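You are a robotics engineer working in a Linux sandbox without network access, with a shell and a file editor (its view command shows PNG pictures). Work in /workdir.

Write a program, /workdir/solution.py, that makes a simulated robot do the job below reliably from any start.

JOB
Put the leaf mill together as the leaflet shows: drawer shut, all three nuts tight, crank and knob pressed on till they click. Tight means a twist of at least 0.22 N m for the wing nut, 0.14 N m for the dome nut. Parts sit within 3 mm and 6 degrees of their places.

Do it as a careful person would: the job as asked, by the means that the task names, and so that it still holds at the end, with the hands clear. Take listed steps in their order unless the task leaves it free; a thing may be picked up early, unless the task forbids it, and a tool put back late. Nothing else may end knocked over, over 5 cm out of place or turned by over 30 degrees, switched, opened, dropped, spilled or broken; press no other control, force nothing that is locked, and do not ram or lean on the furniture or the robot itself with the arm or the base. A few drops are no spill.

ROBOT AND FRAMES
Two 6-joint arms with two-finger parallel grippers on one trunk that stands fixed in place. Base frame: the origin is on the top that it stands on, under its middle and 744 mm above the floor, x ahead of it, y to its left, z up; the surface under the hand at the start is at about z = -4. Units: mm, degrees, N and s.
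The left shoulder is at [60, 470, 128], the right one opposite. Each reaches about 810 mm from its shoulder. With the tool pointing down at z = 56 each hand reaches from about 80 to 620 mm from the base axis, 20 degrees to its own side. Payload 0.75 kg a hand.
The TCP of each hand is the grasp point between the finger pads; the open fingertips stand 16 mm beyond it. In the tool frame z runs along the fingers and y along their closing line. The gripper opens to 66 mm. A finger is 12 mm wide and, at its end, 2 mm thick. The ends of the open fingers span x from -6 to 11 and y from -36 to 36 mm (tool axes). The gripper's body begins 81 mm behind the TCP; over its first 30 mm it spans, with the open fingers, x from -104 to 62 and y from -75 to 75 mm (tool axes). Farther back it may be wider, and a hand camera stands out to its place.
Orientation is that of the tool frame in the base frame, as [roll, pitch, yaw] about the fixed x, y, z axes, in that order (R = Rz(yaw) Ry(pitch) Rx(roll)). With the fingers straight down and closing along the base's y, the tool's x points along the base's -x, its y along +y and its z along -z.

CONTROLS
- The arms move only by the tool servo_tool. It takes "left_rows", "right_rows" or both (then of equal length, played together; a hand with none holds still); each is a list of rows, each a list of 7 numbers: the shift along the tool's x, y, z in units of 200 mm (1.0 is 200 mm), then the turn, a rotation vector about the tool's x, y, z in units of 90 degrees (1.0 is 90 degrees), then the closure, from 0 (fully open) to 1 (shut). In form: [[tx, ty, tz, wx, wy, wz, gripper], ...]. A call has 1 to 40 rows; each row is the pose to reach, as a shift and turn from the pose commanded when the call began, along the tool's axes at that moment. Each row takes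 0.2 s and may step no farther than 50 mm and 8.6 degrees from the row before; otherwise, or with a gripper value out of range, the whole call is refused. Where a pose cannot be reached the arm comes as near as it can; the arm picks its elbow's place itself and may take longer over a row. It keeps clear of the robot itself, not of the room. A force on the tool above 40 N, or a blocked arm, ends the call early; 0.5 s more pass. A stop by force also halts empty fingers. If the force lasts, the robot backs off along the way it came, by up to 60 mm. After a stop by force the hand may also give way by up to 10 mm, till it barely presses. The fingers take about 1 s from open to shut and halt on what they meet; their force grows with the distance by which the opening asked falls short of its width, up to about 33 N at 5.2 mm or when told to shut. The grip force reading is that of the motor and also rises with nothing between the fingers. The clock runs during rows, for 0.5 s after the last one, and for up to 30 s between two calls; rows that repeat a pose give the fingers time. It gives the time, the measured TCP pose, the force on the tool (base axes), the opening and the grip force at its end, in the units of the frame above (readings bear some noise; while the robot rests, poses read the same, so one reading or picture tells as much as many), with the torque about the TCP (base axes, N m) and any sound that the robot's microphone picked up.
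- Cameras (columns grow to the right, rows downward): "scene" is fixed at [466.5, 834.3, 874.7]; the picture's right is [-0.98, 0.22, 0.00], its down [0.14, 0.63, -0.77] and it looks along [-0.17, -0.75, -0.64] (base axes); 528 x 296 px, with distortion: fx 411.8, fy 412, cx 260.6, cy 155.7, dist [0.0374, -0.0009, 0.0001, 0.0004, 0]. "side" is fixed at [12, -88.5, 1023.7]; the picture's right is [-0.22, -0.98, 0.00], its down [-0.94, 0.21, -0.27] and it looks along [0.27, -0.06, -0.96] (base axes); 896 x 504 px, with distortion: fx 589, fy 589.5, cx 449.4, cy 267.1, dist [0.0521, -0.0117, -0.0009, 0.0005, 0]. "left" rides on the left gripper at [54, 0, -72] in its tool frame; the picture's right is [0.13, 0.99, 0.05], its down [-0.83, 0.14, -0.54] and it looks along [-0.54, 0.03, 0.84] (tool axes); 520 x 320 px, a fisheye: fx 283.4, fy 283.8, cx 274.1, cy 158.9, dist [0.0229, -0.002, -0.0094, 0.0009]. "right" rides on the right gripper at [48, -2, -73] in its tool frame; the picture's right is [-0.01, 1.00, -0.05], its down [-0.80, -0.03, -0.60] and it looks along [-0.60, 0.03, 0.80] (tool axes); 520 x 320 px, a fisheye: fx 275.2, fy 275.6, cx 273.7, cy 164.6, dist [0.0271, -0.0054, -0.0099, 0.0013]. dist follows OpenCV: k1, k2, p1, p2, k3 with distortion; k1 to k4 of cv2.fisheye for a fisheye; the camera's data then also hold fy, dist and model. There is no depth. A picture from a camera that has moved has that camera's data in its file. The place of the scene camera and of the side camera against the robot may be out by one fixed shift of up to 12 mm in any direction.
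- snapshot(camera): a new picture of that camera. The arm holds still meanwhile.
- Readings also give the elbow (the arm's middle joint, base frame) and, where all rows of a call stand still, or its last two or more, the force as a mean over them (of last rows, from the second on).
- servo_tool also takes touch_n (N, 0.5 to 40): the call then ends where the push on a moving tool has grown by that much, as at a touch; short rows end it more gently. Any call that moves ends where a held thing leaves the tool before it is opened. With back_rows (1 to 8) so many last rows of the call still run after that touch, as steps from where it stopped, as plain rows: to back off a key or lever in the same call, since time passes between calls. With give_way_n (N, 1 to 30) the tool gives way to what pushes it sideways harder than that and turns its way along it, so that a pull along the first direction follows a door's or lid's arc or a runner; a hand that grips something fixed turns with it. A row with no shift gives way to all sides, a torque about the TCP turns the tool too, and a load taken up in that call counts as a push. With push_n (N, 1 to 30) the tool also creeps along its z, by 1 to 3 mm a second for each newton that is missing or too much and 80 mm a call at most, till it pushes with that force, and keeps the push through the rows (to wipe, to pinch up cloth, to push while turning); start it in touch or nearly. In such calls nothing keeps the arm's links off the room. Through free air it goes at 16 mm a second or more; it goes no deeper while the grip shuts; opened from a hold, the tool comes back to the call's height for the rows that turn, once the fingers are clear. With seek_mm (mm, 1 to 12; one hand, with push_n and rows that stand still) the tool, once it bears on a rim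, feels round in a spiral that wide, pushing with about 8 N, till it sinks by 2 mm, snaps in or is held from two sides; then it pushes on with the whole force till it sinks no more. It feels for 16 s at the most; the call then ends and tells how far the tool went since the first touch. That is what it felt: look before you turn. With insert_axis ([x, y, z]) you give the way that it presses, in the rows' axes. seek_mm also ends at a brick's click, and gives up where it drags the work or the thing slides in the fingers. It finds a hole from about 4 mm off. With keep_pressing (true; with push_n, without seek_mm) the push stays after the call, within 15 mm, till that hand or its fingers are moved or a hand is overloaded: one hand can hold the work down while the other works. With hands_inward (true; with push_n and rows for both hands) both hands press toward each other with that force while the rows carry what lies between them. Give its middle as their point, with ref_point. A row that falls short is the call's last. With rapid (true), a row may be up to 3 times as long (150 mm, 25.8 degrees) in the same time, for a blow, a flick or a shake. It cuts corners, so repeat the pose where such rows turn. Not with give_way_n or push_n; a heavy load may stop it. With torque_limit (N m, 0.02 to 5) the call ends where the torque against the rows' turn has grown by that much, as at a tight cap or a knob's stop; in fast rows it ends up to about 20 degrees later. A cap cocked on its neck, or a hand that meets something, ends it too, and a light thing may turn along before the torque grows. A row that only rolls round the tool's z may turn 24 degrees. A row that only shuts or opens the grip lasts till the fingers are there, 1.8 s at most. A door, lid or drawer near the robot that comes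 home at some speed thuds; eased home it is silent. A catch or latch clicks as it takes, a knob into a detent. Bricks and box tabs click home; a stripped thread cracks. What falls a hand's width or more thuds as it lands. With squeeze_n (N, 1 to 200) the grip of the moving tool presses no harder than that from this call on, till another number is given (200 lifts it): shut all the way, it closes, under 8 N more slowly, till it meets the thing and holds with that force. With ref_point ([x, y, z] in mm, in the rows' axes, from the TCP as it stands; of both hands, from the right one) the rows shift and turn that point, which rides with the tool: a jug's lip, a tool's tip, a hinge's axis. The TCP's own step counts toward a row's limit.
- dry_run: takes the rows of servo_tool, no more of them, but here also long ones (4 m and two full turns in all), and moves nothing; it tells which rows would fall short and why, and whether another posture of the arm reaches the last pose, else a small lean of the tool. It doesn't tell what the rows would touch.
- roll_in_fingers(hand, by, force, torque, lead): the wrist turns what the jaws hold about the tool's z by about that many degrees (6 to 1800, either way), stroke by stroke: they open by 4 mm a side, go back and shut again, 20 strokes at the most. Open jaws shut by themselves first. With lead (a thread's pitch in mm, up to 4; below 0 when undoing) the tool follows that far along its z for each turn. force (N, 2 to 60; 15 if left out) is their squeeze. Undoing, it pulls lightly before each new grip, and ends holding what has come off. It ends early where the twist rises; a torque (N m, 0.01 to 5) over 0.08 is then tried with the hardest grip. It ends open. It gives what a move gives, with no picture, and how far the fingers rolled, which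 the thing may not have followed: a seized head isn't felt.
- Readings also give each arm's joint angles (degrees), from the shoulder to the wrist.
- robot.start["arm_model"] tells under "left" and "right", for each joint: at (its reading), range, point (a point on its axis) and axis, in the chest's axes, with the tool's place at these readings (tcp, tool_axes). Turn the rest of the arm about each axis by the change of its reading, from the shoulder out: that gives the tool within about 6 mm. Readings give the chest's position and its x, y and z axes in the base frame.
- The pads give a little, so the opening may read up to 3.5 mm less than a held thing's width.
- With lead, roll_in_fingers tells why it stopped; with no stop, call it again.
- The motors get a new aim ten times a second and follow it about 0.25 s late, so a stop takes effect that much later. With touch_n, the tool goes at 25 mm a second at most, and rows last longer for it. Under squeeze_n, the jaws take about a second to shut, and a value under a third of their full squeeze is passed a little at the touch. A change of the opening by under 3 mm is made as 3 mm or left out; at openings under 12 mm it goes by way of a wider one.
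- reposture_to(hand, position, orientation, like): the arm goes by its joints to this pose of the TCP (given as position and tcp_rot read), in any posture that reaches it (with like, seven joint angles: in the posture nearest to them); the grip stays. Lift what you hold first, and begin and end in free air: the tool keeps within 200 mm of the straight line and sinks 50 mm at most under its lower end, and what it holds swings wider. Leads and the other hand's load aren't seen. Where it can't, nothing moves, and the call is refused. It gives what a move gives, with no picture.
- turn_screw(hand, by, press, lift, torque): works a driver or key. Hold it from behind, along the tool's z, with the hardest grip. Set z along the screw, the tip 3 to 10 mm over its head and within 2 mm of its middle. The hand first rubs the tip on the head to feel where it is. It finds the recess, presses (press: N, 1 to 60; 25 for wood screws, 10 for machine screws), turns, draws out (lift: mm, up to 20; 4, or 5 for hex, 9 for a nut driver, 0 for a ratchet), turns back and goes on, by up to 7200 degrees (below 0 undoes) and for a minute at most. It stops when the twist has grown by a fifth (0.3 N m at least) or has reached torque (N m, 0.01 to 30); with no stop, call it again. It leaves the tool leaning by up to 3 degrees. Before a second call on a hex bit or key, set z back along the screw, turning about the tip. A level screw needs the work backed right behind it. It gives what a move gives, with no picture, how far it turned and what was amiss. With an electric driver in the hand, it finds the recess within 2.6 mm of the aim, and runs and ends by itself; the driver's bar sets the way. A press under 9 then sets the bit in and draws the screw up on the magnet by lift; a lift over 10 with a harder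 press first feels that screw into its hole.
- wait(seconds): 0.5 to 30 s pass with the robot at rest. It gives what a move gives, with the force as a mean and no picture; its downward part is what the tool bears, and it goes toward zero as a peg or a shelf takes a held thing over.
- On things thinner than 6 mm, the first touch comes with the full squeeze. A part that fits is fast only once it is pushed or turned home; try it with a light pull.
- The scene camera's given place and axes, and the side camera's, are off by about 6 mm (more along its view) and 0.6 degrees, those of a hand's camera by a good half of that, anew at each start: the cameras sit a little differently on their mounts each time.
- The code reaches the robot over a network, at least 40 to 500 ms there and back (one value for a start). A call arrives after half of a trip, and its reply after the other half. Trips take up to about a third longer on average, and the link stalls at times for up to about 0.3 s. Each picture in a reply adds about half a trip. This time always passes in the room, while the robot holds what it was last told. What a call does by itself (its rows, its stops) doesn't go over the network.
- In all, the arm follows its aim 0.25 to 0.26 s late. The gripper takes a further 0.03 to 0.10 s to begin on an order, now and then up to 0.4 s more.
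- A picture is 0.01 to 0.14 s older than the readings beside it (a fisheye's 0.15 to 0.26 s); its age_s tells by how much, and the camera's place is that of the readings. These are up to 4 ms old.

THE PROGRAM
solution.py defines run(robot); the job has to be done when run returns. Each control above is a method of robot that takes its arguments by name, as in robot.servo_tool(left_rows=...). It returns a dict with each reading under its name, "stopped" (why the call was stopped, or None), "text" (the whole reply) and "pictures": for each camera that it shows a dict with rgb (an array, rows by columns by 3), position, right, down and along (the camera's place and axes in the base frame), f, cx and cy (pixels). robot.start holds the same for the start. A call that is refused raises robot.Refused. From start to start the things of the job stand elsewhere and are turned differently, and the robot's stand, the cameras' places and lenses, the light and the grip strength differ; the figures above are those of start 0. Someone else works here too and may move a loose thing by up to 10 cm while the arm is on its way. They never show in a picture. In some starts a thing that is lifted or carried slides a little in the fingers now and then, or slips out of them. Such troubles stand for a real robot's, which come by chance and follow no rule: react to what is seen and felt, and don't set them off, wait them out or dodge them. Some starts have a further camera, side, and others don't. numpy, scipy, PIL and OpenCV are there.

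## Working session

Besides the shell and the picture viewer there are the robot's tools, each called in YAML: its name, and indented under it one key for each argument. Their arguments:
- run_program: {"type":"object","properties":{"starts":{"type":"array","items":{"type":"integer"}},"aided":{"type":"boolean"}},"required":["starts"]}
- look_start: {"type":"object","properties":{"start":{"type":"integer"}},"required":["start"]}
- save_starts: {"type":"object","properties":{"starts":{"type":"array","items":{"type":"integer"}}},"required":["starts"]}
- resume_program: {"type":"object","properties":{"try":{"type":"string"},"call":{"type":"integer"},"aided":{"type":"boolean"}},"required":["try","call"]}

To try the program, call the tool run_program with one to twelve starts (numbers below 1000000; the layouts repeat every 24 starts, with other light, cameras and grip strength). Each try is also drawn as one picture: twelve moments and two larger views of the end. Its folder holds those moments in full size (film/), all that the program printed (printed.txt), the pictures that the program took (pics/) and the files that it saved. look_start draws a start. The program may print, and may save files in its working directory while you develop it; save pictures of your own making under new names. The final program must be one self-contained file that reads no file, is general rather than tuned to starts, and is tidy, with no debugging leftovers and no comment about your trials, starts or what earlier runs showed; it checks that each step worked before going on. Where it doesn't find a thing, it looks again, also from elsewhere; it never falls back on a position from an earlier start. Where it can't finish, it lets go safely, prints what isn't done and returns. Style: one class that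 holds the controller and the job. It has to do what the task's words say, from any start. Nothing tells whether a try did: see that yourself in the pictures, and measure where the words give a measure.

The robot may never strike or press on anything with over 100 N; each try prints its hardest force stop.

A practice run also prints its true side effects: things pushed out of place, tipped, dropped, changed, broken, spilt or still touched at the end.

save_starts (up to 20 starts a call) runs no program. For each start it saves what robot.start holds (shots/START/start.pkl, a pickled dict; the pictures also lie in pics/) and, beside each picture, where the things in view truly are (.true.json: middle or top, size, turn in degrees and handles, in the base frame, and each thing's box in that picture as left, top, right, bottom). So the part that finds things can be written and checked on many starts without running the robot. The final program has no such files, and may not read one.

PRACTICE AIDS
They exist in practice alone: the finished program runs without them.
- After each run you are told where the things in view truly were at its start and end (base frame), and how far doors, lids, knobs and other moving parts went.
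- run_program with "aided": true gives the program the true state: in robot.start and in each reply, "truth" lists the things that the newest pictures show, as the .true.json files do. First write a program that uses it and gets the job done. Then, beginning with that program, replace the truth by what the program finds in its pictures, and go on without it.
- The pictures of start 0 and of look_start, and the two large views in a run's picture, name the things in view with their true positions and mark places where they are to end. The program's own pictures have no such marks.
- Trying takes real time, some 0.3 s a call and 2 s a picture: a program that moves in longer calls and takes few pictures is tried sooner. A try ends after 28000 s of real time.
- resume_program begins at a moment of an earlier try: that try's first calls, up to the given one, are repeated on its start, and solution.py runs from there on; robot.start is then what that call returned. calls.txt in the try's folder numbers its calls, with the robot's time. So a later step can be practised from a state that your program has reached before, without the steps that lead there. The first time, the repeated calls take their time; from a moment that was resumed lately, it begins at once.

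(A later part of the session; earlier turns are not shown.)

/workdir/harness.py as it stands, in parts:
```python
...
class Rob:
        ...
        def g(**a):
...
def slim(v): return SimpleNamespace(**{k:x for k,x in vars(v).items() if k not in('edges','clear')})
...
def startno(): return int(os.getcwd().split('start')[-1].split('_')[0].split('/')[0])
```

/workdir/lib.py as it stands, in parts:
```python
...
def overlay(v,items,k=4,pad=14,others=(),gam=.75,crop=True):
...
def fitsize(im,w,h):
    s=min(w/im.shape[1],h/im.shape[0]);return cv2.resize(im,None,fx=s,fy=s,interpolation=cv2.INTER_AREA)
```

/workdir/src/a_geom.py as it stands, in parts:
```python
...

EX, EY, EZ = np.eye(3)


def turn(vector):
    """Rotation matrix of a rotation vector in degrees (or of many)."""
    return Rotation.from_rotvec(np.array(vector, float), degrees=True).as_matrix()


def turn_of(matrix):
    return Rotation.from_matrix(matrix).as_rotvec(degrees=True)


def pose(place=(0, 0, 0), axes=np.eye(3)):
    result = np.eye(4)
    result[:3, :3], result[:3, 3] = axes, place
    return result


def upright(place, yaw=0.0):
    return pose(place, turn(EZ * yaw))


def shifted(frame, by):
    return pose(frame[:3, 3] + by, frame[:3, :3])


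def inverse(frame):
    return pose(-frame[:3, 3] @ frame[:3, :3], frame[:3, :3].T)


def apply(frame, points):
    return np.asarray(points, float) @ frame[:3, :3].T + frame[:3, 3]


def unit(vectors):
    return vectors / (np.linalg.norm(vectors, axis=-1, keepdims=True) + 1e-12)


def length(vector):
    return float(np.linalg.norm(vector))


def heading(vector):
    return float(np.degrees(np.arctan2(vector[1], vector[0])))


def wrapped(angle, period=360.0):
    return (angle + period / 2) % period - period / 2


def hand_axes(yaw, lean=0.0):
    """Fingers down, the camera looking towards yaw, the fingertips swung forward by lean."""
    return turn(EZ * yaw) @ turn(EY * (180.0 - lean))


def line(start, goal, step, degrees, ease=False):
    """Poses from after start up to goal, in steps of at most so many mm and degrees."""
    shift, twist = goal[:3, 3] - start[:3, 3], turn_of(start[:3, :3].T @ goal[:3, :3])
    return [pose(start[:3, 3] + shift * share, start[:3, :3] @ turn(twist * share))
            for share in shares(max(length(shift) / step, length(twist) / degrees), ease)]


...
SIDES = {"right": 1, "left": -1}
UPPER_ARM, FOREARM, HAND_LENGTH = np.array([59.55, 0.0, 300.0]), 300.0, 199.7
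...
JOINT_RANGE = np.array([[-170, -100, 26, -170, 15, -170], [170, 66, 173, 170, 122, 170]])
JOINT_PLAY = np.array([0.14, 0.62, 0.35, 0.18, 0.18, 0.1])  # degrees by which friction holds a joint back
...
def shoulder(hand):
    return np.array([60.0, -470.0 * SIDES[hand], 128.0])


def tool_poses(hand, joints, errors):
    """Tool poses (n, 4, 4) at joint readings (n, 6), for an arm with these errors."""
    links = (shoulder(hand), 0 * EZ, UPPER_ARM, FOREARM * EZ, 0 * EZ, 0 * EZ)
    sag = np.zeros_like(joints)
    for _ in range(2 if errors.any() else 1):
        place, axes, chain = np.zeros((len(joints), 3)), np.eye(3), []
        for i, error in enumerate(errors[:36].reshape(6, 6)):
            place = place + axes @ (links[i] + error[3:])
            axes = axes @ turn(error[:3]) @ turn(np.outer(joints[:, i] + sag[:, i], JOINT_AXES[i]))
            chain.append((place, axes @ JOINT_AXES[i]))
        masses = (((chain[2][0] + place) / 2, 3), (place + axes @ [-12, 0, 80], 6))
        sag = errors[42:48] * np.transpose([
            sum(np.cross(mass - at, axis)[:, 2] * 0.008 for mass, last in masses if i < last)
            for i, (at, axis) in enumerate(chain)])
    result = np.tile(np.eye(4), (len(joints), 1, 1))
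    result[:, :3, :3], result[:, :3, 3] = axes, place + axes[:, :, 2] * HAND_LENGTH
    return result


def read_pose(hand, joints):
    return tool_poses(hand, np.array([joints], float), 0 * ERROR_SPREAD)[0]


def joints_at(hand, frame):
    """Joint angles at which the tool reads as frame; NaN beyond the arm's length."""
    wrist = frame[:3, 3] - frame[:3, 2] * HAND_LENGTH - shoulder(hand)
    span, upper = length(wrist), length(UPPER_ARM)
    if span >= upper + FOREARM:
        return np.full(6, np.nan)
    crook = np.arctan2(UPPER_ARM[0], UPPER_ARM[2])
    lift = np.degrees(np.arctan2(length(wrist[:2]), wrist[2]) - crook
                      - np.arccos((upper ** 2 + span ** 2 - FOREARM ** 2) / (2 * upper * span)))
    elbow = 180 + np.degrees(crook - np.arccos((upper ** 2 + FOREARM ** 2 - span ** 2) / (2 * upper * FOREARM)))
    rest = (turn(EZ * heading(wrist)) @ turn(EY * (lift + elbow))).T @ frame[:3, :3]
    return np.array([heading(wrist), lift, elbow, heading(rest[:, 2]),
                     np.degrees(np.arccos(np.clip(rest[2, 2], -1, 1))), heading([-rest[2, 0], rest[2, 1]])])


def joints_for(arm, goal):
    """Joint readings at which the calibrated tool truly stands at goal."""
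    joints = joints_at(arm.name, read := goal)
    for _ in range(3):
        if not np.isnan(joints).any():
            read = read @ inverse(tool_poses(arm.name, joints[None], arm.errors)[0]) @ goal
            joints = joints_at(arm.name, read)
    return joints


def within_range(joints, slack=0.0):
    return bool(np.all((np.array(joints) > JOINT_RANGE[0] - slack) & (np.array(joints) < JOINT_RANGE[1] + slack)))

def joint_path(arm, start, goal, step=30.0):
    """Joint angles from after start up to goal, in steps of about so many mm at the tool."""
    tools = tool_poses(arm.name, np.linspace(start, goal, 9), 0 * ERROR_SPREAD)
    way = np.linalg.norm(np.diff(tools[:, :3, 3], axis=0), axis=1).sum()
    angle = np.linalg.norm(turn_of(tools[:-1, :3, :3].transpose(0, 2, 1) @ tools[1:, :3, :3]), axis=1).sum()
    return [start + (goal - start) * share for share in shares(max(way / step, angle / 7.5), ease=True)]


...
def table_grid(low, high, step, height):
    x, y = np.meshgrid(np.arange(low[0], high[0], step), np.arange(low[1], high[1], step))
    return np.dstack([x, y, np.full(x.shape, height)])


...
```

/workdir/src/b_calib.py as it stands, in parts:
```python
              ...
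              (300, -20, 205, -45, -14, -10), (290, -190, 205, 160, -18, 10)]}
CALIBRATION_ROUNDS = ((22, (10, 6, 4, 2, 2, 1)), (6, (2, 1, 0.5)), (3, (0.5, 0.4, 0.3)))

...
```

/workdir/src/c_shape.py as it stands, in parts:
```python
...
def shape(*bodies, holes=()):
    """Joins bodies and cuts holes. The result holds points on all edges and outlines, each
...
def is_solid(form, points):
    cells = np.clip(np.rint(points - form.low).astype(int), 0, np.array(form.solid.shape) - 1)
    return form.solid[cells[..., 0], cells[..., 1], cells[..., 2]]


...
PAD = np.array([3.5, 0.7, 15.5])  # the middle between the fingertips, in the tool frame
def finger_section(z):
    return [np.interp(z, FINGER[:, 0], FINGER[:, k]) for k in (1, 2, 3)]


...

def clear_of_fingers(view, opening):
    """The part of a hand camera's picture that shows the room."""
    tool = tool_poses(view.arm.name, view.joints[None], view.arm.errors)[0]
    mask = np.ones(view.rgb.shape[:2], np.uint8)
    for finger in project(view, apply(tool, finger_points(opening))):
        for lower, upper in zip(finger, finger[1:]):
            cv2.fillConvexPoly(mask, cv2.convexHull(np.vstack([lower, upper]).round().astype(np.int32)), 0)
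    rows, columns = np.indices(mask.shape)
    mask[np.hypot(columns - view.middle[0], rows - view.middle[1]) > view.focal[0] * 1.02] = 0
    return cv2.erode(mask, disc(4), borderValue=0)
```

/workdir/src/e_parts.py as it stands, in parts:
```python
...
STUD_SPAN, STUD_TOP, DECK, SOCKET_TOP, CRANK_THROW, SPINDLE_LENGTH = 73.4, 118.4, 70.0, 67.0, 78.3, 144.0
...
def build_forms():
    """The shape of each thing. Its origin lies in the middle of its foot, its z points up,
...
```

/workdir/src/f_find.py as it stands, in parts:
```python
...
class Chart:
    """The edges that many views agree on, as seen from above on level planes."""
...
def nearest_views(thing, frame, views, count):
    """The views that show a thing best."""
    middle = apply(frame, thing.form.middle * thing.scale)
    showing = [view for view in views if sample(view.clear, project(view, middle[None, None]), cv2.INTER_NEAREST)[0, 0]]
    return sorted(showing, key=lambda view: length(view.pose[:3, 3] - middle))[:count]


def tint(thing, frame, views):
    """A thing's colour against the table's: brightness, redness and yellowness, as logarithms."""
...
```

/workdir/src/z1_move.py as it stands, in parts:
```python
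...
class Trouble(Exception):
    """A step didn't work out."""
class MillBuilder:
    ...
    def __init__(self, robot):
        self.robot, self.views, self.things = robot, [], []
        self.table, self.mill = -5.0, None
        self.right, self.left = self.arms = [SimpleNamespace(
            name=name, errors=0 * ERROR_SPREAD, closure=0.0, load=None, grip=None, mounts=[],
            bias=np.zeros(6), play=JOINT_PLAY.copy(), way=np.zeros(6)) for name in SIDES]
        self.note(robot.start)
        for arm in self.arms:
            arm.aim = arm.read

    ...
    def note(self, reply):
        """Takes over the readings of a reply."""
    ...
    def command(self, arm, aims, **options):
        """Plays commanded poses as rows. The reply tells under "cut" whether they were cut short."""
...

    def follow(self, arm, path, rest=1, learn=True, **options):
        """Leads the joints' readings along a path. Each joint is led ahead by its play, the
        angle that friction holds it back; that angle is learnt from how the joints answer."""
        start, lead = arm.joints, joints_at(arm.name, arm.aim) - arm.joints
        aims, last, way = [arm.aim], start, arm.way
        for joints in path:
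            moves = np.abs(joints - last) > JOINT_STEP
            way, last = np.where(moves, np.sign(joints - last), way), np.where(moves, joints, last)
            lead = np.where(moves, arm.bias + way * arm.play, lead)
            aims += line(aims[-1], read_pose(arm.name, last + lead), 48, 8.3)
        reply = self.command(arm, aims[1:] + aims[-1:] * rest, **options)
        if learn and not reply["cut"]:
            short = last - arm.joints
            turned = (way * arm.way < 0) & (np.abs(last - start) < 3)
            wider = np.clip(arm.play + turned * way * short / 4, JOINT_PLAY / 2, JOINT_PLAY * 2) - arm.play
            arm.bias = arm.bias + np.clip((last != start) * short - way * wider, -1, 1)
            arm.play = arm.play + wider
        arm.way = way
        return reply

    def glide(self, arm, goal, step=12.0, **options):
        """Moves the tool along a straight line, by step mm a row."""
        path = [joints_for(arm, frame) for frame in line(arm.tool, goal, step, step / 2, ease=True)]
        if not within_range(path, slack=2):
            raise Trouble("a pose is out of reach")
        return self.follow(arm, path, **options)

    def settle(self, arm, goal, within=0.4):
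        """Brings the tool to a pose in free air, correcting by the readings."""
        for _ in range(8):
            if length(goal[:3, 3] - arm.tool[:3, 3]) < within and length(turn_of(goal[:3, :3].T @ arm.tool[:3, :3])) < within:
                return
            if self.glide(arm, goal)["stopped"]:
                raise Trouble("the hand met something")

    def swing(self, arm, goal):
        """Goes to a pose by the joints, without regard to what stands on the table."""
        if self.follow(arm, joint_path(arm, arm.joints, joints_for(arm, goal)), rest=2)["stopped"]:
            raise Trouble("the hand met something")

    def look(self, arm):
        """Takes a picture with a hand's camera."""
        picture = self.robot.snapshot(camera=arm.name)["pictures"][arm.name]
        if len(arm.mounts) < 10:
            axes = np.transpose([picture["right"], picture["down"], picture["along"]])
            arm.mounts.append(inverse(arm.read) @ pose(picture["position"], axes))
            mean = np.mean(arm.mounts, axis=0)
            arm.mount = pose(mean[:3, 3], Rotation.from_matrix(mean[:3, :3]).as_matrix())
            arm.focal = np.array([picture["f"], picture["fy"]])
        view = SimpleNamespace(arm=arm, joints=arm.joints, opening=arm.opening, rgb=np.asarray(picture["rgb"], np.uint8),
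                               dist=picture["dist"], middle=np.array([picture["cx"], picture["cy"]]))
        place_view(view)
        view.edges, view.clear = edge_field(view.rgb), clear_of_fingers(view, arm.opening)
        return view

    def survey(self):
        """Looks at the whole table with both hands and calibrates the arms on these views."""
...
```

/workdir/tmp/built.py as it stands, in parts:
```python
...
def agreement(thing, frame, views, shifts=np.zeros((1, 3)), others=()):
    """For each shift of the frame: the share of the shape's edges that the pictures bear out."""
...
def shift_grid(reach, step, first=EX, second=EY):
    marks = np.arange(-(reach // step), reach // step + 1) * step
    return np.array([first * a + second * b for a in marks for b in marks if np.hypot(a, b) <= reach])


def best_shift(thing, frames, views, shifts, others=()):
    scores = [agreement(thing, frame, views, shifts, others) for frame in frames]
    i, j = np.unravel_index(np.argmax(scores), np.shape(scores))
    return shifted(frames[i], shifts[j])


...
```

View /workdir/tmp/a.png

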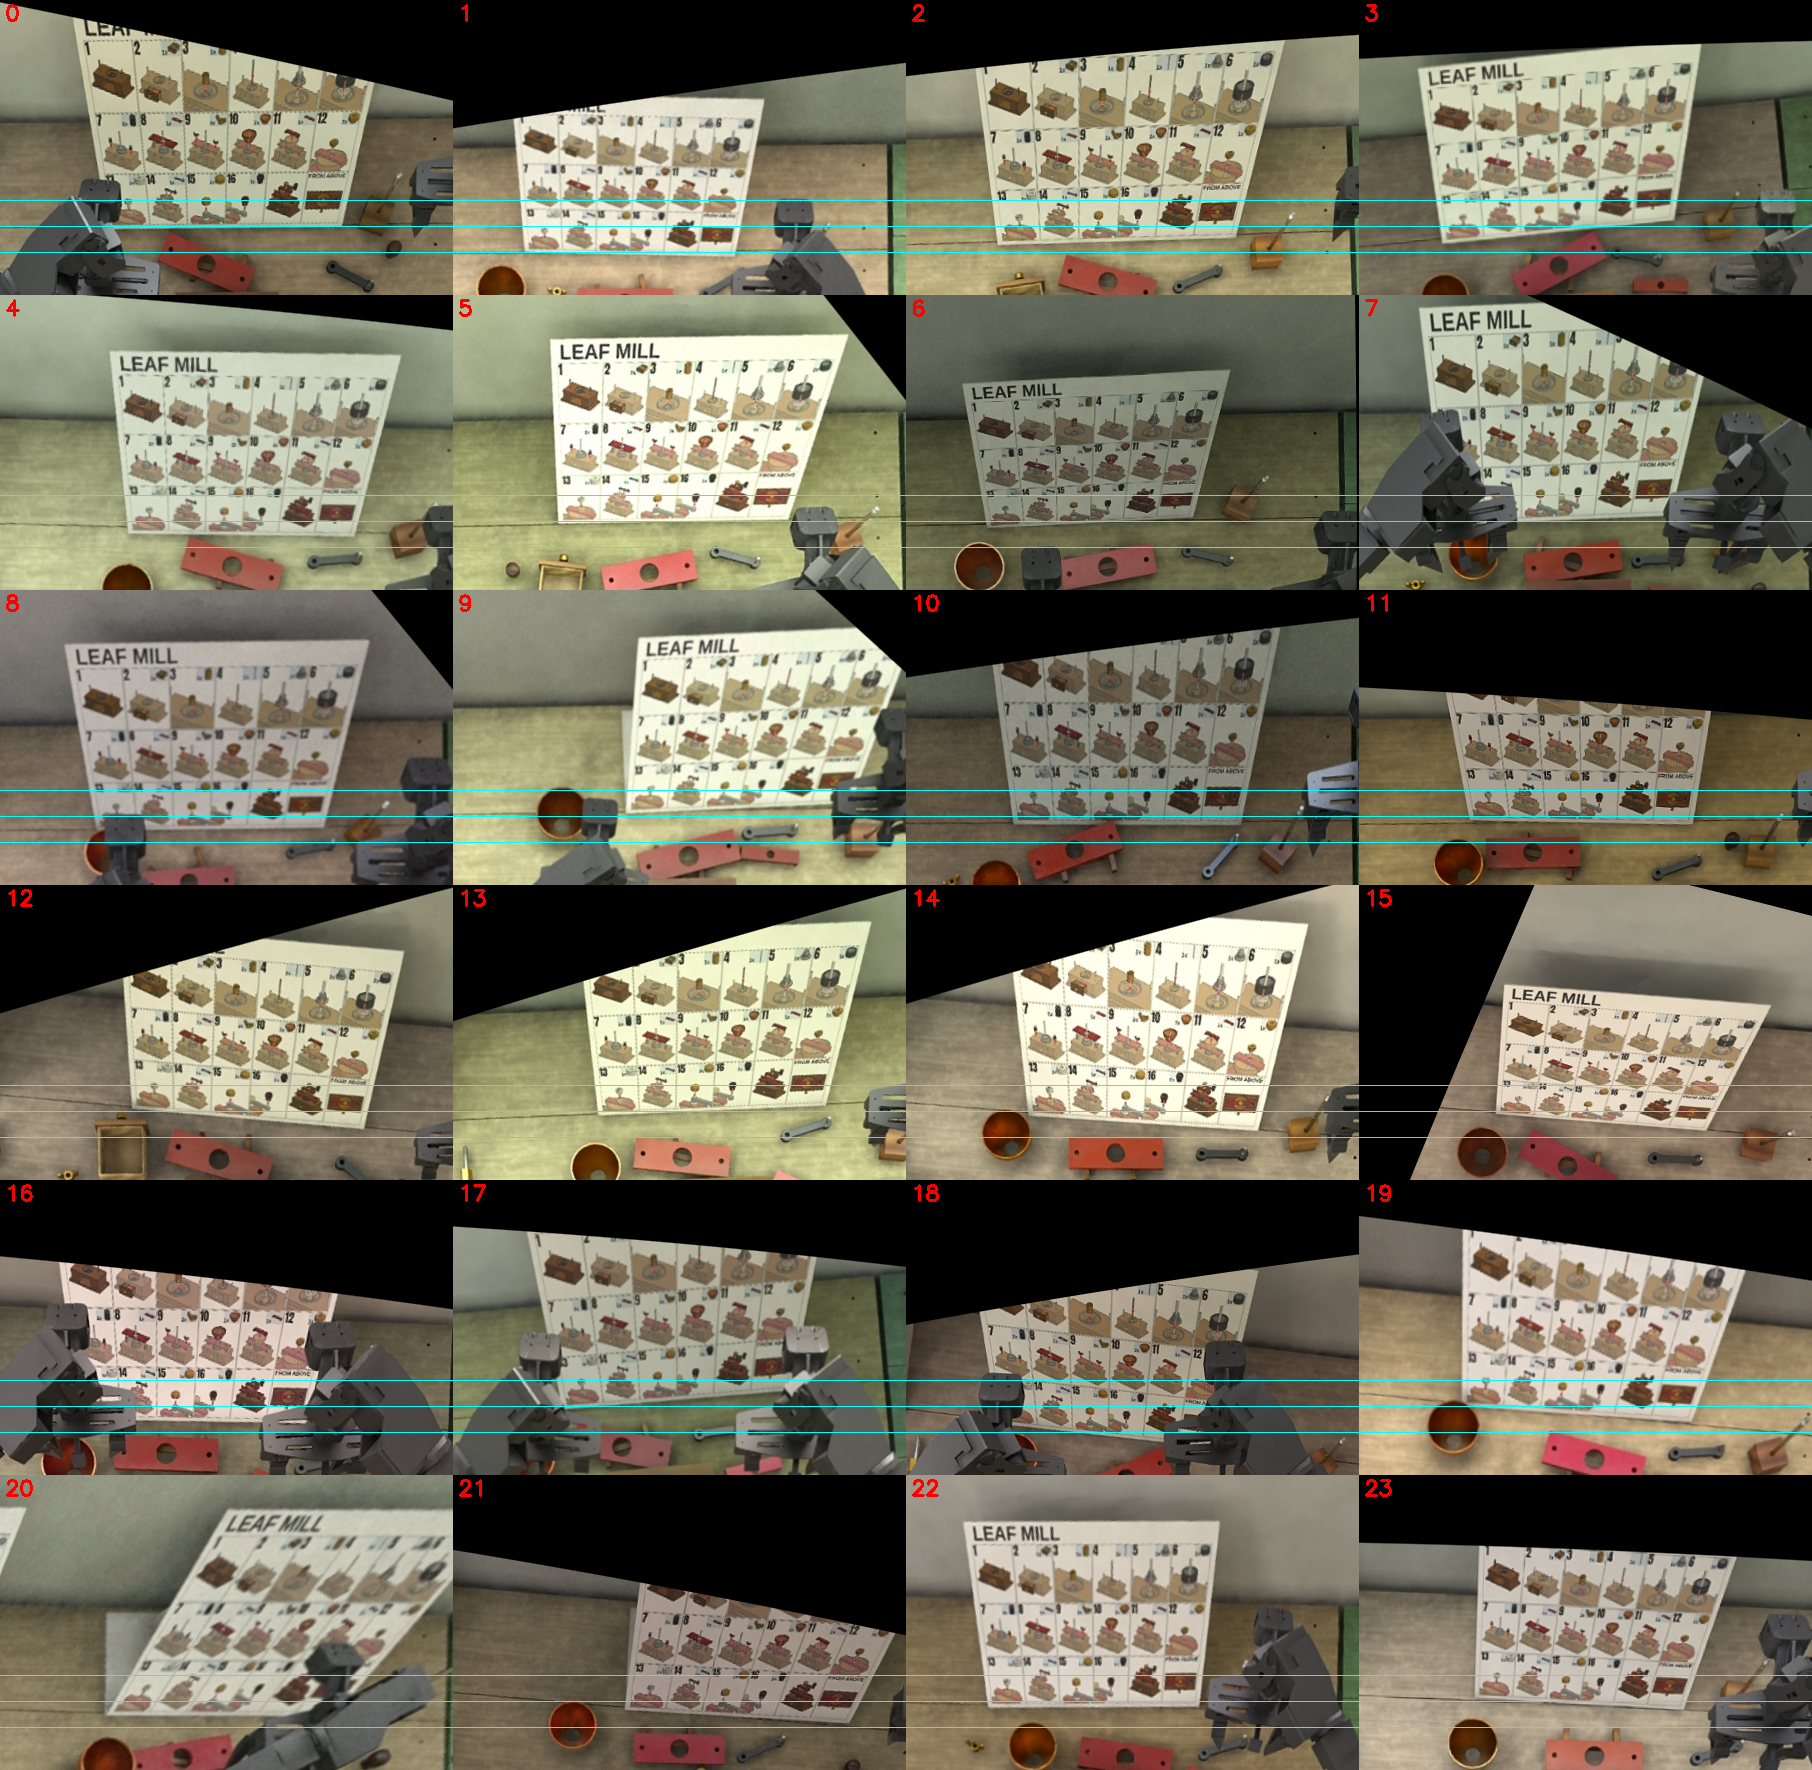

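```bash
cd /workdir
python3 - <<'E'
s=open('src/a_geom.py').read()
s=s.replace('''    return Rotation.from_rotvec(np.array(vector, float), degrees=True).as_matrix()
''','''    vector = np.radians(vector)
    angle = np.sqrt((vector * vector).sum(-1))[..., None, None] + 1e-12
    cross = (vector @ CROSS).reshape(*vector.shape, 3) / angle
    return np.eye(3) + np.sin(angle) * cross + (1 - np.cos(angle)) * cross @ cross
''').replace("EX, EY, EZ = np.eye(3)\n","EX, EY, EZ = np.eye(3)\nCROSS = np.array([np.cross(np.eye(3), axis).ravel() for axis in np.eye(3)])\n")
s=s.replace('''    result = np.eye(4)
    result[:3, :3], result[:3, 3] = axes, place
    return result
''','''    result = np.zeros((*np.broadcast_shapes(np.shape(place)[:-1], np.shape(axes)[:-2]), 4, 4))
    result[..., :3, :3], result[..., :3, 3], result[..., 3, 3] = axes, place, 1
    return result
''').replace("return pose(place, turn(EZ * yaw))","return pose(place, turn(np.multiply.outer(yaw, EZ)))")
s=s.replace("return pose(frame[:3, 3] + by, frame[:3, :3])","return pose(frame[..., :3, 3] + by, frame[..., :3, :3])")
s=s.replace("return pose(-frame[:3, 3] @ frame[:3, :3], frame[:3, :3].T)","return np.linalg.inv(frame)")
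s=s.replace("return float(np.degrees(np.arctan2(vector[1], vector[0])))","return np.degrees(np.arctan2(vector[..., 1], vector[..., 0]))")
s=s.replace("return float(np.linalg.norm(vector))","return np.linalg.norm(vector, axis=-1)")
s=s.replace('''    result = np.tile(np.eye(4), (len(joints), 1, 1))
    result[:, :3, :3], result[:, :3, 3] = axes, place + axes[:, :, 2] * HAND_LENGTH
    return result
''','''    return pose(place + axes[:, :, 2] * HAND_LENGTH, axes)
''')
i=s.index("def joints_at");j=s.index("def joint_path")
s=s[:i]+'''def joints_at(hand, frame):
    """Joint angles at which the tool reads as frame (or many); too far off, the arm is stretched."""
    wrist = frame[..., :3, 3] - frame[..., :3, 2] * HAND_LENGTH - shoulder(hand)
    span, upper, crook = length(wrist), length(UPPER_ARM), heading(UPPER_ARM[::-2])
    lift = arccos(wrist[..., 2] / span) - crook - arccos((upper ** 2 + span ** 2 - FOREARM ** 2) / (2 * upper * span))
    elbow = 180 + crook - arccos((upper ** 2 + FOREARM ** 2 - span ** 2) / (2 * upper * FOREARM))
    rest = turn(np.multiply.outer(lift + elbow, -EY)) @ turn(np.multiply.outer(heading(wrist), -EZ)) @ frame[..., :3, :3]
    return np.stack([heading(wrist), lift, elbow, heading(rest[..., 2]), arccos(rest[..., 2, 2]),
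                     heading(rest[..., 2, :2] * [-1, 1])], -1)


def joints_for(arm, goals):
    """Joint readings (n, 6) at which the calibrated tool truly stands at the goals (n, 4, 4)."""
    joints = joints_at(arm.name, read := np.array(goals))
    for _ in range(3):
        read = tool_poses(arm.name, joints, 0 * arm.errors) @ inverse(tool_poses(arm.name, joints, arm.errors)) @ goals
        joints = joints_at(arm.name, read)
    return joints


def leeway(joints):
    """Degrees to the nearest end of a joint's range."""
    return np.minimum(joints - JOINT_RANGE[0], JOINT_RANGE[1] - joints).min(-1)


'''+s[j:]
s=s.replace('''def wrapped(''','''def arccos(value):
    return np.degrees(np.arccos(np.clip(value, -1, 1)))


def wrapped(''')
s=s.replace("joints = joints_at(arm.name, read := np.array(goals))","joints = joints_at(arm.name, np.array(goals))")
open('src/a_geom.py','w').write(s)

s=open('src/c_shape.py').read()
s=s.replace('''def clear_of_fingers''','''def hand_points(opening):
    """Points on the fingers, on the gripper's body and on the camera, in the tool frame."""
    points = []
    for z in (16, 12, 8, 3, -3, -10, -18, -26, -34, -42, -52, -62, -72):
        back, front, thick = finger_section(z)
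        points += [(x, PAD[1] + side * (opening / 2 + y), z) for side in (-1, 1) for y in (0, thick)
                   for x in np.linspace(back, front, 4 if z > -20 else 6)]
    points += [(x, y, -81) for x in np.linspace(-104, 62, 18) for y in np.linspace(-75, 75, 15)]
    points += [(x, y, -111) for x in (-104, -60, -20, 20, 62) for y in np.linspace(-75, 75, 5)]
    points += [(x, y, -64) for x in (44, 60, 76) for y in (-28, -14, 0, 14, 28)]
    return np.array(points)


def clear_of_fingers''')
open('src/c_shape.py','w').write(s)

s=open('src/z1_move.py').read()
i=s.index("    def follow(");j=s.index("    def look(")
s=s[:i]+'''    def follow(self, arm, path, rest=1, learn=True, **options):
        """Leads the joints' readings along a path. Each joint is led ahead by its play, the
        angle that friction holds it back, and by a bias that is learnt from where it lands."""
        aims, last, way = [arm.aim], arm.joints, np.zeros(6)
        for joints in path:
            way, last = np.clip(way + (joints - last) / 0.12, -1, 1), joints
            aims += line(aims[-1], read_pose(arm.name, joints + arm.bias + way * JOINT_PLAY), 48, 8.3)
        reply = self.command(arm, aims[1:] + aims[-1:] * rest, **options)
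        if learn and not reply["cut"]:
            arm.bias = arm.bias + 0.5 * np.clip(last - arm.joints, -1.5, 1.5)
        return reply

    def glide(self, arm, goal, step=12.0, **options):
        """Moves the tool along a straight line, by step mm a row."""
        path = joints_for(arm, line(arm.tool, goal, step, max(2, step / 3), ease=True))
        if leeway(path).min() < -3:
            raise Trouble("a pose is out of reach")
        return self.follow(arm, path, **options)

    def settle(self, arm, goal, within=0.6):
        """Brings the tool to a pose in free air, correcting by the readings."""
        for _ in range(7):
            if length((goal[:3, 3] - arm.tool[:3, 3]) * [1, 1, 0.4]) < within and length(
                    turn_of(goal[:3, :3].T @ arm.tool[:3, :3])) < within:
                return
            if self.glide(arm, goal)["stopped"]:
                raise Trouble("the hand met something")

    def swing(self, arm, goal):
        """Goes to a pose by the joints, without regard to what stands on the table."""
        if self.follow(arm, joint_path(arm, arm.joints, joints_for(arm, [goal])[0]), rest=2)["stopped"]:
            raise Trouble("the hand met something")

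    def room(self, *left_out):
        """A measure of how far points in the tool frame stay from everything, at many tool poses."""
        tree = cKDTree(np.vstack([apply(self.mill.pose, LEAFLET)] + [
            apply(thing.pose, thing.form.skin * thing.scale) for thing in self.things
            if not any(thing is other for other in left_out)]), balanced_tree=False)

        def clearance(tools, points, most=25.0):
            placed = points @ np.swapaxes(tools[..., :3, :3], -1, -2) + tools[..., None, :3, 3]
            return np.minimum(tree.query(placed, distance_upper_bound=most)[0].min(-1), most)

        return clearance

    def travel(self, arm, goal):
        """Goes up, across and down to a pose, as high as is needed to clear everything."""
        points, clearance = hand_points(arm.opening), self.room(arm.load)
        if arm.load:
            skin = arm.load.form.skin
            points = np.vstack([points, apply(arm.grip, skin[::1 + len(skin) // 500] * arm.load.scale)])
        ends = np.array([arm.tool, goal])
        wanted, best = min(18.0, clearance(ends, points).min() + 8), None
        for height in ends[:, 2, 3].max() + np.arange(0, 260, 15):
            tops = shifted(ends, np.outer(height - ends[:, 2, 3], EZ))
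            for _ in range(12):
                far = joints_for(arm, tops)[:, 2] < JOINT_RANGE[0, 2] + 2
                tops = shifted(tops, 8 * far[:, None] * unit((shoulder(arm.name) - tops[:, :3, 3]) * [1, 1, 0]))
                if not far.any():
                    break
            rise, fall = (joints_for(arm, line(*pair, 25, 7, ease=True)) for pair in ((arm.tool, tops[0]), (tops[1], goal)))
            across = np.array(joint_path(arm, rise[-1], joints_for(arm, tops)[1]))
            tools = tool_poses(arm.name, np.linspace(across[0], across[-1], 2 * len(across)), arm.errors)
            room = clearance(tools, points).min() + 3 * min(0, 2 + leeway(np.vstack([rise, fall])).min())
            if best is None or room > best[0]:
                best = room, np.vstack([rise, across, fall])
            if room >= wanted:
                break
        if best[0] < 3:
            raise Trouble("there is no free way")
        if self.follow(arm, best[1], rest=2)["stopped"]:
            raise Trouble("the hand was stopped on its way")

    def open_to(self, arm, opening, **options):
        """Sets the fingers, with the arm at rest."""
        arm.closure = float(np.clip(1 - opening / 66, 0, 1))
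        return self.command(arm, [arm.aim] * 2, **options)

    # ------------------------------------------------------------ seeing

'''+s[j:]
s=s.replace("bias=np.zeros(6), play=JOINT_PLAY.copy(), way=np.zeros(6))","bias=np.zeros(6))")
s=s.replace("self.table, self.mill = -5.0, None","self.table, self.scale, self.mill, self.forms = -5.0, 1.0, None, build_forms()")
open('src/z1_move.py','w').write(s)
E
cat >> src/e_parts.py <<'E'


def pinch(width, tip, x=0.0, y=0.0, yaws=(0,), leans=(0,), roll=0.0, gap=7.0):
    """Ways to take a part: the pads close on that width at x, y and reach down to the height
    tip. They come down with a gap to each side."""
    return [SimpleNamespace(width=width, point=np.array([x, y, tip]), lean=lean, gap=gap,
                            axes=turn(EX * roll) @ hand_axes(yaw, lean)) for yaw in yaws for lean in leans]


def hand_on(grasp, scale):
    """The tool's pose in the frame of the part that it takes."""
    corner = abs(grasp.axes[2] * [5.5, 0, 4]).sum()
    return pose(grasp.point * scale + EZ * corner - grasp.axes @ (PAD - 4 * EZ), grasp.axes)


def kind(tint, period=0, grasps=(), count=1):
    """tint: the colour against the table's. period: the turn after which it looks the same, 0 if round."""
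    return SimpleNamespace(tint=np.array(tint), period=period, grasps=list(grasps), count=count)


BRASS, RED, WOOD = (-0.43, 0.14, 0.7), (-0.35, 0.55, -0.18), (-0.35, 0.14, 0.14)
KINDS = {
    "base": kind(WOOD, 360),
    "drawer": kind(WOOD, 360, pinch(11.3, 24, x=-2.85, yaws=(90, -90), leans=(0, 20, -20))),
    "clamp plate": kind(RED, 180, pinch(56.2, 0, yaws=(90,), leans=(32,), gap=4)),
    "hopper": kind((-1.1, 0.44, 0.62), 0, pinch(2.7, 41, y=39.7, yaws=(0, 180), roll=-19.5)),
    "peg block": kind(WOOD, 90),
    "bearing bar": kind(RED, 180, pinch(23.2, 5, yaws=(90,))),
    "crank": kind((-0.46, -0.11, -0.21), 360, pinch(20.8, 2.5, yaws=(90, -90))),
    "ring burr": kind((-0.65, -0.04, -0.11), 0, pinch(54, 12, leans=(35,), gap=5)),
    "cone burr": kind((-0.32, -0.02, -0.04), 0, pinch(18.6, 17.5, leans=(33,))),
    "foot bearing": kind(BRASS, 0, pinch(16.8, 14, gap=5)),
    "spacer": kind((-0.9, -0.06, -0.17), 0, pinch(17.2, 14), count=2),
    "wing nut": kind(BRASS, 180, pinch(15.8, 3, yaws=(90,)), count=2),
    "flanged bush": kind(BRASS, 0, pinch(22.8, 7.5)),
    "nylon collar": kind((0.35, -0.08, -0.2), 0, pinch(21.2, 3)),
    "dome nut": kind(BRASS, 0, pinch(25.8, 3)),
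    "knob": kind((-0.65, 0.12, -0.12), 0, pinch(27.4, 16)),
    "spindle": kind((-0.3, 0.0, 0.0), 0, pinch(7, 122))}

# The leaflet leans behind the mill; these points, in the mill's frame, keep the hands off it.
LEAFLET = np.array([(200 + 0.55 * z, y, z) for y in np.arange(-255, 230, 6.0) for z in np.arange(0, 290, 6.0)])
E
cat > src/z2_see.py <<'E'

    def new_thing(self, name):
        return SimpleNamespace(name=name, kind=KINDS[name], form=self.forms[name], scale=self.scale, pose=None, fitted=False)

    def named(self, name):
        return [thing for thing in self.things if thing.name == name]

    def neighbours(self, thing, frame):
        """The things that may hide some of this one."""
        return [other for other in self.things if other is not thing and length(
            other.pose[:2, 3] - frame[:2, 3]) < other.form.radius + thing.form.radius + other.form.top]

    def likeness(self, thing, frame, views):
        """How well edges and colour in the views bear out a thing at that pose; about 0.7 if it is there."""
        return agreement(thing, frame, views, others=self.neighbours(thing, frame))[0] - off_colour(thing, frame, views)

    def is_free(self, thing, frame):
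        """Whether a thing could be there without reaching into another."""
        points = apply(frame, thing.form.core * thing.scale)
        return not any(is_solid(other.form, apply(inverse(other.pose), points) / other.scale).mean() > 0.15
                       for other in self.neighbours(thing, frame))

    def best_spot(self, thing, chart, views, rests):
        """The likeliest pose of a thing on the chart, and its likeness."""
        spots, results = [], [(-1.0, None)]
        for rest in rests:
            period = thing.kind.period if abs(rest[2, 2]) > 0.99 else 360
            yaws = np.arange(0, period or 1, min(12, 260 / thing.form.radius))
            spots += [(score - off_colour(thing, frame, nearest_views(thing, frame, views, 3)), frame, period)
                      for score, frame in chart.spots(thing, rest, yaws, 40) if self.is_free(thing, frame)]
        for _, frame, period in sorted(spots, key=lambda spot: -spot[0])[:3 + len(rests)]:
            near = nearest_views(thing, frame, views, 4)
            frame, quality = fit(thing, frame, near, [3, 3, 0, 0, 0, 8 * bool(period)], reaches=(2, 1.2), about=pose(frame[:3, 3]))
            results.append((self.likeness(thing, frame, near) + (quality - 0.5) / 2, frame))
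        return max(results, key=lambda result: result[0])

    def find_things(self):
        """Finds the mill's base, which tells the size of all parts, and then the parts."""
        chart = Chart(self.views, self.table, (20, -610), (620, 350))
        self.mill, guesses = self.new_thing("base"), []
        for self.mill.scale in np.arange(0.92, 1.13, 0.02):
            guesses.append((*chart.spots(self.mill, pose(EZ * self.table), np.arange(-16, 17, 2), 1)[0], self.mill.scale))
        _, frame, self.mill.scale = max(guesses, key=lambda guess: guess[0])
        self.mill.pose, _ = fit(self.mill, frame, nearest_views(self.mill, frame, self.views, 8), [5, 5, 0, 0, 0, 5], grow=3)
        self.scale, self.things = self.mill.scale, [self.mill]
        for name in list(KINDS)[1:-1]:
            for _ in range(KINDS[name].count):
                thing = self.new_thing(name)
                rest = pose(EZ * (self.table + 12.5 * self.scale * (name == "clamp plate")))
                likeness, thing.pose = self.best_spot(thing, chart, self.views, [rest])
                print("found", name, round(likeness, 2), thing.pose[:3, 3], heading(thing.pose[:3, 0]).round())
                self.things.append(thing)
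        self.things.append(self.new_thing("spindle"))
        self.things[-1].pose = shifted(self.named("peg block")[0].pose, EZ * 4.5 * self.scale)

    def measure_base(self):
        """Measures the base from close by, with the hand that will work on it."""
        views, middle = [], apply(self.mill.pose, EZ * DECK)
        for yaw, lean in ((130, 0), (90, 20), (50, -10), (0, 10), (-50, 0)):
            axes = hand_axes(yaw, lean)
            tool = pose(middle - axes @ [-20, 0, 95], axes)
            if leeway(joints_for(self.right, [tool]))[0] > 0:
                self.travel(self.right, tool)
                views.append(self.look(self.right))
        self.mill.pose, quality = fit(self.mill, self.mill.pose, views, [3, 3, 0.05, 0, 0, 3], grow=2, reaches=(2, 1.5, 1.2))
        print("base", quality, self.mill.pose[:3, 3], heading(self.mill.pose[:3, 0]), self.mill.scale, self.scale)
        self.scale = self.mill.scale
        for thing in self.things:
            thing.scale = self.scale

    def refit(self, thing, views, reach=8.0):
        """Fits a resting thing anew near where it was last seen. Returns its likeness."""
        others, turns = self.neighbours(thing, thing.pose), thing.kind.period > 0 or abs(thing.pose[2, 2]) < 0.9
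        frame = best_shift(thing, [thing.pose], views, shift_grid(reach, 0.8), others)
        frame, _ = fit(thing, frame, views, [3, 3, 0, 0, 0, 5 * turns], others, about=pose(frame[:3, 3]))
        likeness = self.likeness(thing, frame, views)
        print("refit", thing.name, round(likeness, 2), frame[:3, 3] - thing.pose[:3, 3])
        thing.pose = frame
        return likeness

    def check_grip(self, arm, views):
        """Sees how the load sits in the fingers."""
        thing = arm.load
        frame, quality = fit(thing, arm.tool @ arm.grip, views, [1.5, 0.4, 0.15, 0.3, 0.5, 1.0 * bool(thing.kind.period)],
                             about=arm.tool @ pose(PAD - 4 * EZ), reaches=(5, 3, 2, 1.5))
        d = inverse(arm.tool) @ frame
        print("grip", thing.name, round(quality, 2), d[:3, 3] - arm.grip[:3, 3], turn_of(d[:3, :3] @ arm.grip[:3, :3].T))
        arm.grip, thing.pose = inverse(arm.tool) @ frame, frame
        return quality
E
cat >> src/f_find.py <<'E'


def off_colour(thing, frame, views):
    """A penalty for a colour that is not the thing's own."""
    own = thing.kind.tint
    spread = [0.17, 0.06 + 0.15 * abs(own[1]), 0.09 + 0.25 * max(own[2], 0)]
    return 0.15 * max(0.0, length((tint(thing, frame, views) - own) / spread) - 2)
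E
cat > src/z3_job.py <<'E'

    # ------------------------------------------------------------ taking and putting down

    def stances(self, arm, thing, grasp, frame, clearance, rise):
        """The best of the like turns of a thing's frame for a grasp: its merit, and that frame."""
        turns = np.arange(0, 360, thing.kind.period or 15)
        frames = frame @ upright((0, 0, 0), turns)
        tools = frames @ hand_on(grasp, thing.scale)
        low, high = joints_for(arm, tools), joints_for(arm, shifted(tools, EZ * rise))
        merit = np.minimum(np.minimum(leeway(low), leeway(high)), 12) / 4 - np.abs(low[:, 5]) / 90
        reached = np.flatnonzero(np.minimum(leeway(low), leeway(high)) > 0)
        if not len(reached):
            return -np.inf, frame
        points = hand_points(min(66, grasp.width * thing.scale + 2 * grasp.gap))
        room = np.min([clearance(shifted(tools[reached], EZ * height), points, 9.0) for height in (0, 10, 25)], axis=0)
        merit = np.where(room > 2.0, merit[reached] + room, -np.inf)
        return merit.max(), frames[reached[merit.argmax()]]

    def choose_grasp(self, arm, thing, goal, rise, ignored=()):
        """A grasp that suits a thing both where it is and at its goal, with the frames for the two."""
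        here, there, options = self.room(thing), self.room(thing, *ignored), []
        for grasp in thing.kind.grasps:
            first, start = self.stances(arm, thing, grasp, thing.pose, here, 45)
            second, end = self.stances(arm, thing, grasp, goal, there, rise)
            options.append((first + second - abs(grasp.lean) / 10, grasp, start, end))
        best = max(options, key=lambda option: option[0])
        print("grasp", thing.name, arm.name, best[0])
        return best[1:] if np.isfinite(best[0]) else None

    def take(self, arm, thing, grasp):
        """Looks at a thing from close by, takes it and lifts it."""
        hand, width = hand_on(grasp, thing.scale), grasp.width * thing.scale
        arm.closure = max(0.0, 1 - (width + 2 * grasp.gap) / 66)
        above = (thing.form.top - grasp.point[2]) * thing.scale
        self.travel(arm, shifted(thing.pose @ hand, EZ * (above + 25)))
        view = self.look(arm)
        self.refit(thing, [view])
        self.show(view, thing, "pre")
        self.settle(arm, shifted(thing.pose @ hand, EZ * (above + 5)), 1.5)
        self.settle(arm, shifted(thing.pose @ hand, EZ * 0.3), 0.8)
        self.open_to(arm, 0)
        print("width", thing.name, arm.opening, width)
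        if abs(arm.opening - width + 1) > 4:
            raise Trouble(f"the {thing.name} is not between the fingers")
        arm.load, arm.grip = thing, inverse(arm.tool) @ thing.pose
        arm.grip[1, 3] = inverse(hand)[1, 3]
        self.glide(arm, shifted(arm.tool, EZ * (40 if thing.name == "spindle" else 20)), 6)
        view = self.look(arm)
        self.check_grip(arm, [view])
        self.show(view, thing, "held")

    def release(self, arm, gap=5.0, rise=30.0):
        """Lets go and lifts the hand off."""
        arm.load.pose, arm.load = arm.tool @ arm.grip, None
        self.open_to(arm, arm.opening + 2 * gap + 1)
        self.glide(arm, shifted(arm.tool, EZ * rise), 8)

    def pass_over(self, thing, goal, rise):
        """The left hand sets a thing down where the right one can take it."""
        arm, clearance = self.left, self.room(thing)
        spots = table_grid((150, -120), (440, 130), 20, self.table).reshape(-1, 3)
        frames = upright(spots, heading(goal[:3, 0]))
        skin = thing.form.skin[::1 + len(thing.form.skin) // 150] * thing.scale
        reach = np.maximum(*[length(spots[:, :2] - shoulder(hand)[:2]) for hand in SIDES])
        merit = clearance(frames, skin, 45.0) - np.maximum(reach - 520, 0) / 4 - length(spots - thing.pose[:3, 3]) / 50
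        for frame in frames[np.argsort(-merit)[:15]]:
            moved = SimpleNamespace(**{**vars(thing), "pose": frame})
            if (choice := self.choose_grasp(arm, thing, frame, 45)) and self.choose_grasp(self.right, moved, goal, rise):
                break
        else:
            raise Trouble(f"the {thing.name} can't be brought within reach")
        grasp, thing.pose, frame = choice
        self.travel(self.right, PARKED["right"])
        self.take(arm, thing, grasp)
        tool = frame @ inverse(arm.grip)
        self.travel(arm, shifted(tool, EZ * 20))
        self.glide(arm, shifted(tool, EZ * 4), 6)
        self.glide(arm, shifted(tool, EZ * -2), 2, learn=False)
        self.release(arm)
        thing.pose = upright((*thing.pose[:2, 3], self.table), heading(thing.pose[:3, 0]))
        self.travel(arm, PARKED["left"])

    def fetch(self, thing, goal, rise):
        """Gets a part into the right hand. Returns the goal, turned as suits the hand."""
        if not (choice := self.choose_grasp(self.right, thing, goal, rise)):
            self.pass_over(thing, goal, rise)
            choice = self.choose_grasp(self.right, thing, goal, rise)
        grasp, thing.pose, goal = choice
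        self.take(self.right, thing, grasp)
        return goal

    def seat(self, x, y, z):
        """A pose in the finished mill."""
        return self.mill.pose @ pose(np.array([x, y, z]) * self.scale)
E
cat >> src/b_calib.py <<'E'
E
python3 - <<'E'
s=open('/workdir/src/b_calib.py').read()
s=s.replace('CALIBRATION_ROUNDS =','PARKED = {"left": pose((300, 400, 280), hand_axes(-20)), "right": pose((290, -370, 230), hand_axes(20))}\nCALIBRATION_ROUNDS =')
open('/workdir/src/b_calib.py','w').write(s)
E
cat >> harness.py <<'E'
NM={'powder drawer':'drawer','copper hopper':'hopper'}
class Dev(MillBuilder):
    k=0
    def show(s,view,things,tag,crop=True):
        things=things if isinstance(things,list) else [things];s.k+=1
        im=overlay(view,[(t,t.pose) for t in things],k=3,pad=30,crop=crop)
        im=fitsize(im,400,300);cv2.putText(im,f'{s.k} {tag}',(3,14),0,.5,(255,255,0));cv2.imwrite(f'v{s.k:03d}_{tag}.png',im[...,::-1])
        pickle.dump((slim2(view),[(t.name,t.pose,t.scale) for t in things+s.things],s.robot.truth),open(f'v{s.k:03d}_{tag}.pkl','wb'))
    def tell(s,*names):
        for t in s.robot.truth or []:
            if NM.get(t['name'],t['name']) in names: print('TRUE',t['name'],t['centre'],t['yaw'],t['tilt'],t['foot_top_z'])
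    def save(s,tag):
        s.robot.wait(seconds=.5)
        d={k:v for k,v in vars(s).items() if k not in('robot','views','forms')}
        for t in s.things: t.form=t.kind=None
        os.makedirs('/workdir/state',exist_ok=True)
        pickle.dump((d,s.robot.n),open(f'/workdir/state/{startno()}_{s.robot.t:.1f}_{tag}.pkl','wb'))
        for t in s.things: t.form,t.kind=s.forms[t.name],KINDS[t.name]
        print('SAVED',tag,'call',s.robot.n,s.robot.t)
    def load(s):
        import glob
        if not s.robot.t: return None
        f=min(glob.glob(f'/workdir/state/{startno()}_*'),key=lambda f:(abs(float(f.split('_')[1])-s.robot.t),-os.path.getmtime(f)))
        d,s.robot.n=pickle.load(open(f,'rb'));vars(s).update(d);print('LOADED',f,s.robot.t)
        for t in s.things: t.form,t.kind=s.forms[t.name],KINDS[t.name]
        s.note(s.robot.start);return f.split('_')[2][:-4]
def slim2(v):
    v=slim(v);v.arm=SimpleNamespace(**{k:x for k,x in vars(v.arm).items() if k!='load'});return v
E
cat > sheet.py <<'E'
import sys,glob,cv2,numpy as np
F=[f for a in sys.argv[2:] for f in sorted(glob.glob(a))];n=int(sys.argv[1]);ims=[cv2.imread(f) for f in F]
h=max(i.shape[0] for i in ims);w=max(i.shape[1] for i in ims)
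ims=[cv2.copyMakeBorder(i,0,h-i.shape[0],0,w-i.shape[1],0) for i in ims]
while len(ims)%n: ims.append(0*ims[0])
o=np.vstack([np.hstack(ims[i:i+n]) for i in range(0,len(ims),n)]);s=min(1,1600/o.shape[1]);cv2.imwrite('/workdir/tmp/a.png',cv2.resize(o,None,fx=s,fy=s,interpolation=cv2.INTER_AREA))
E
cat > solution.py <<'E'
import sys; sys.path.insert(0,'/workdir')
from harness import *
def off(m,goal):
    a=m.right;d=inverse(goal)@a.tool@a.grip;print('   off',d[:3,3]@goal[:3,:3].T,turn_of(d[:3,:3]))
def run(robot):
    sys.stdout=open('log.txt','w',buffering=1)
    m=Dev(Rob(robot));a=m.right
    try:
        if not m.load():
            for b in m.arms: m.command(b,[shifted(b.aim,EZ*15)],touch_n=.5)
            print('cal',m.survey(),m.table);m.find_things();m.measure_base();m.save('found')
        S=m.scale
        t=m.named('drawer')[0];g=m.fetch(t,m.seat(-47.3-80.5-10,0,11.3),40)
        m.travel(a,shifted(g@inverse(a.grip),EZ*20));v=m.look(a);m.check_grip(a,[v]);m.show(v,[t,m.mill],'hover')
        m.settle(a,g@inverse(a.grip));off(m,g)
        for x in(8,16,30,55):
            g2=g@pose(EX*x);m.glide(a,g2@inverse(a.grip),4,learn=False);off(m,g2)
        m.release(a,4,60);v=m.look(a);m.show(v,[t,m.mill],'rel');m.tell('drawer')
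        ax=m.mill.pose[:3,:3]@hand_axes(0,15);tip=apply(t.pose,np.array([-25,0,20])*S)-m.mill.pose[:3,0]*14;a.closure=1
        T=pose(tip-ax@PAD,ax);m.travel(a,shifted(T,EZ*40));m.settle(a,T,1)
        d=-47.3*S-apply(inverse(m.mill.pose),t.pose[:3,3])[0]+8
        for x in(d-10,d-3,d+3,d+9): m.glide(a,shifted(T,m.mill.pose[:3,0]*x),4,learn=False);print('  tip',apply(inverse(m.mill.pose)@a.tool,PAD))
        m.glide(a,T);m.glide(a,shifted(T,EZ*60));t.pose=m.seat(-47.3,0,9.8);v=m.look(a);m.show(v,[t],'shut');m.tell('drawer');m.save('drawer')
        for n,entry,z in(('foot bearing',67,50),('spindle',83,50)):
            t=m.named(n)[0];g=m.fetch(t,m.seat(0,0,entry),30)
            m.travel(a,shifted(g@inverse(a.grip),EZ*15));v=m.look(a);m.check_grip(a,[v]);m.show(v,[t,m.mill],'hover')
            m.settle(a,shifted(g@inverse(a.grip),EZ*3));off(m,g)
            for dz in range(-2,z-entry,-4):
                m.glide(a,shifted(g@inverse(a.grip),EZ*dz),2,learn=False);off(m,g)
                if (a.tool@a.grip)[2,3]>g[2,3]+dz+5: break
            m.release(a,4,40);v=m.look(a);m.show(v,[t],'rel');m.tell(n);m.save(n)
    except Exception: traceback.print_exc(file=sys.stdout)
E
python3 -c "import harness"
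```

```text
(no output)
```

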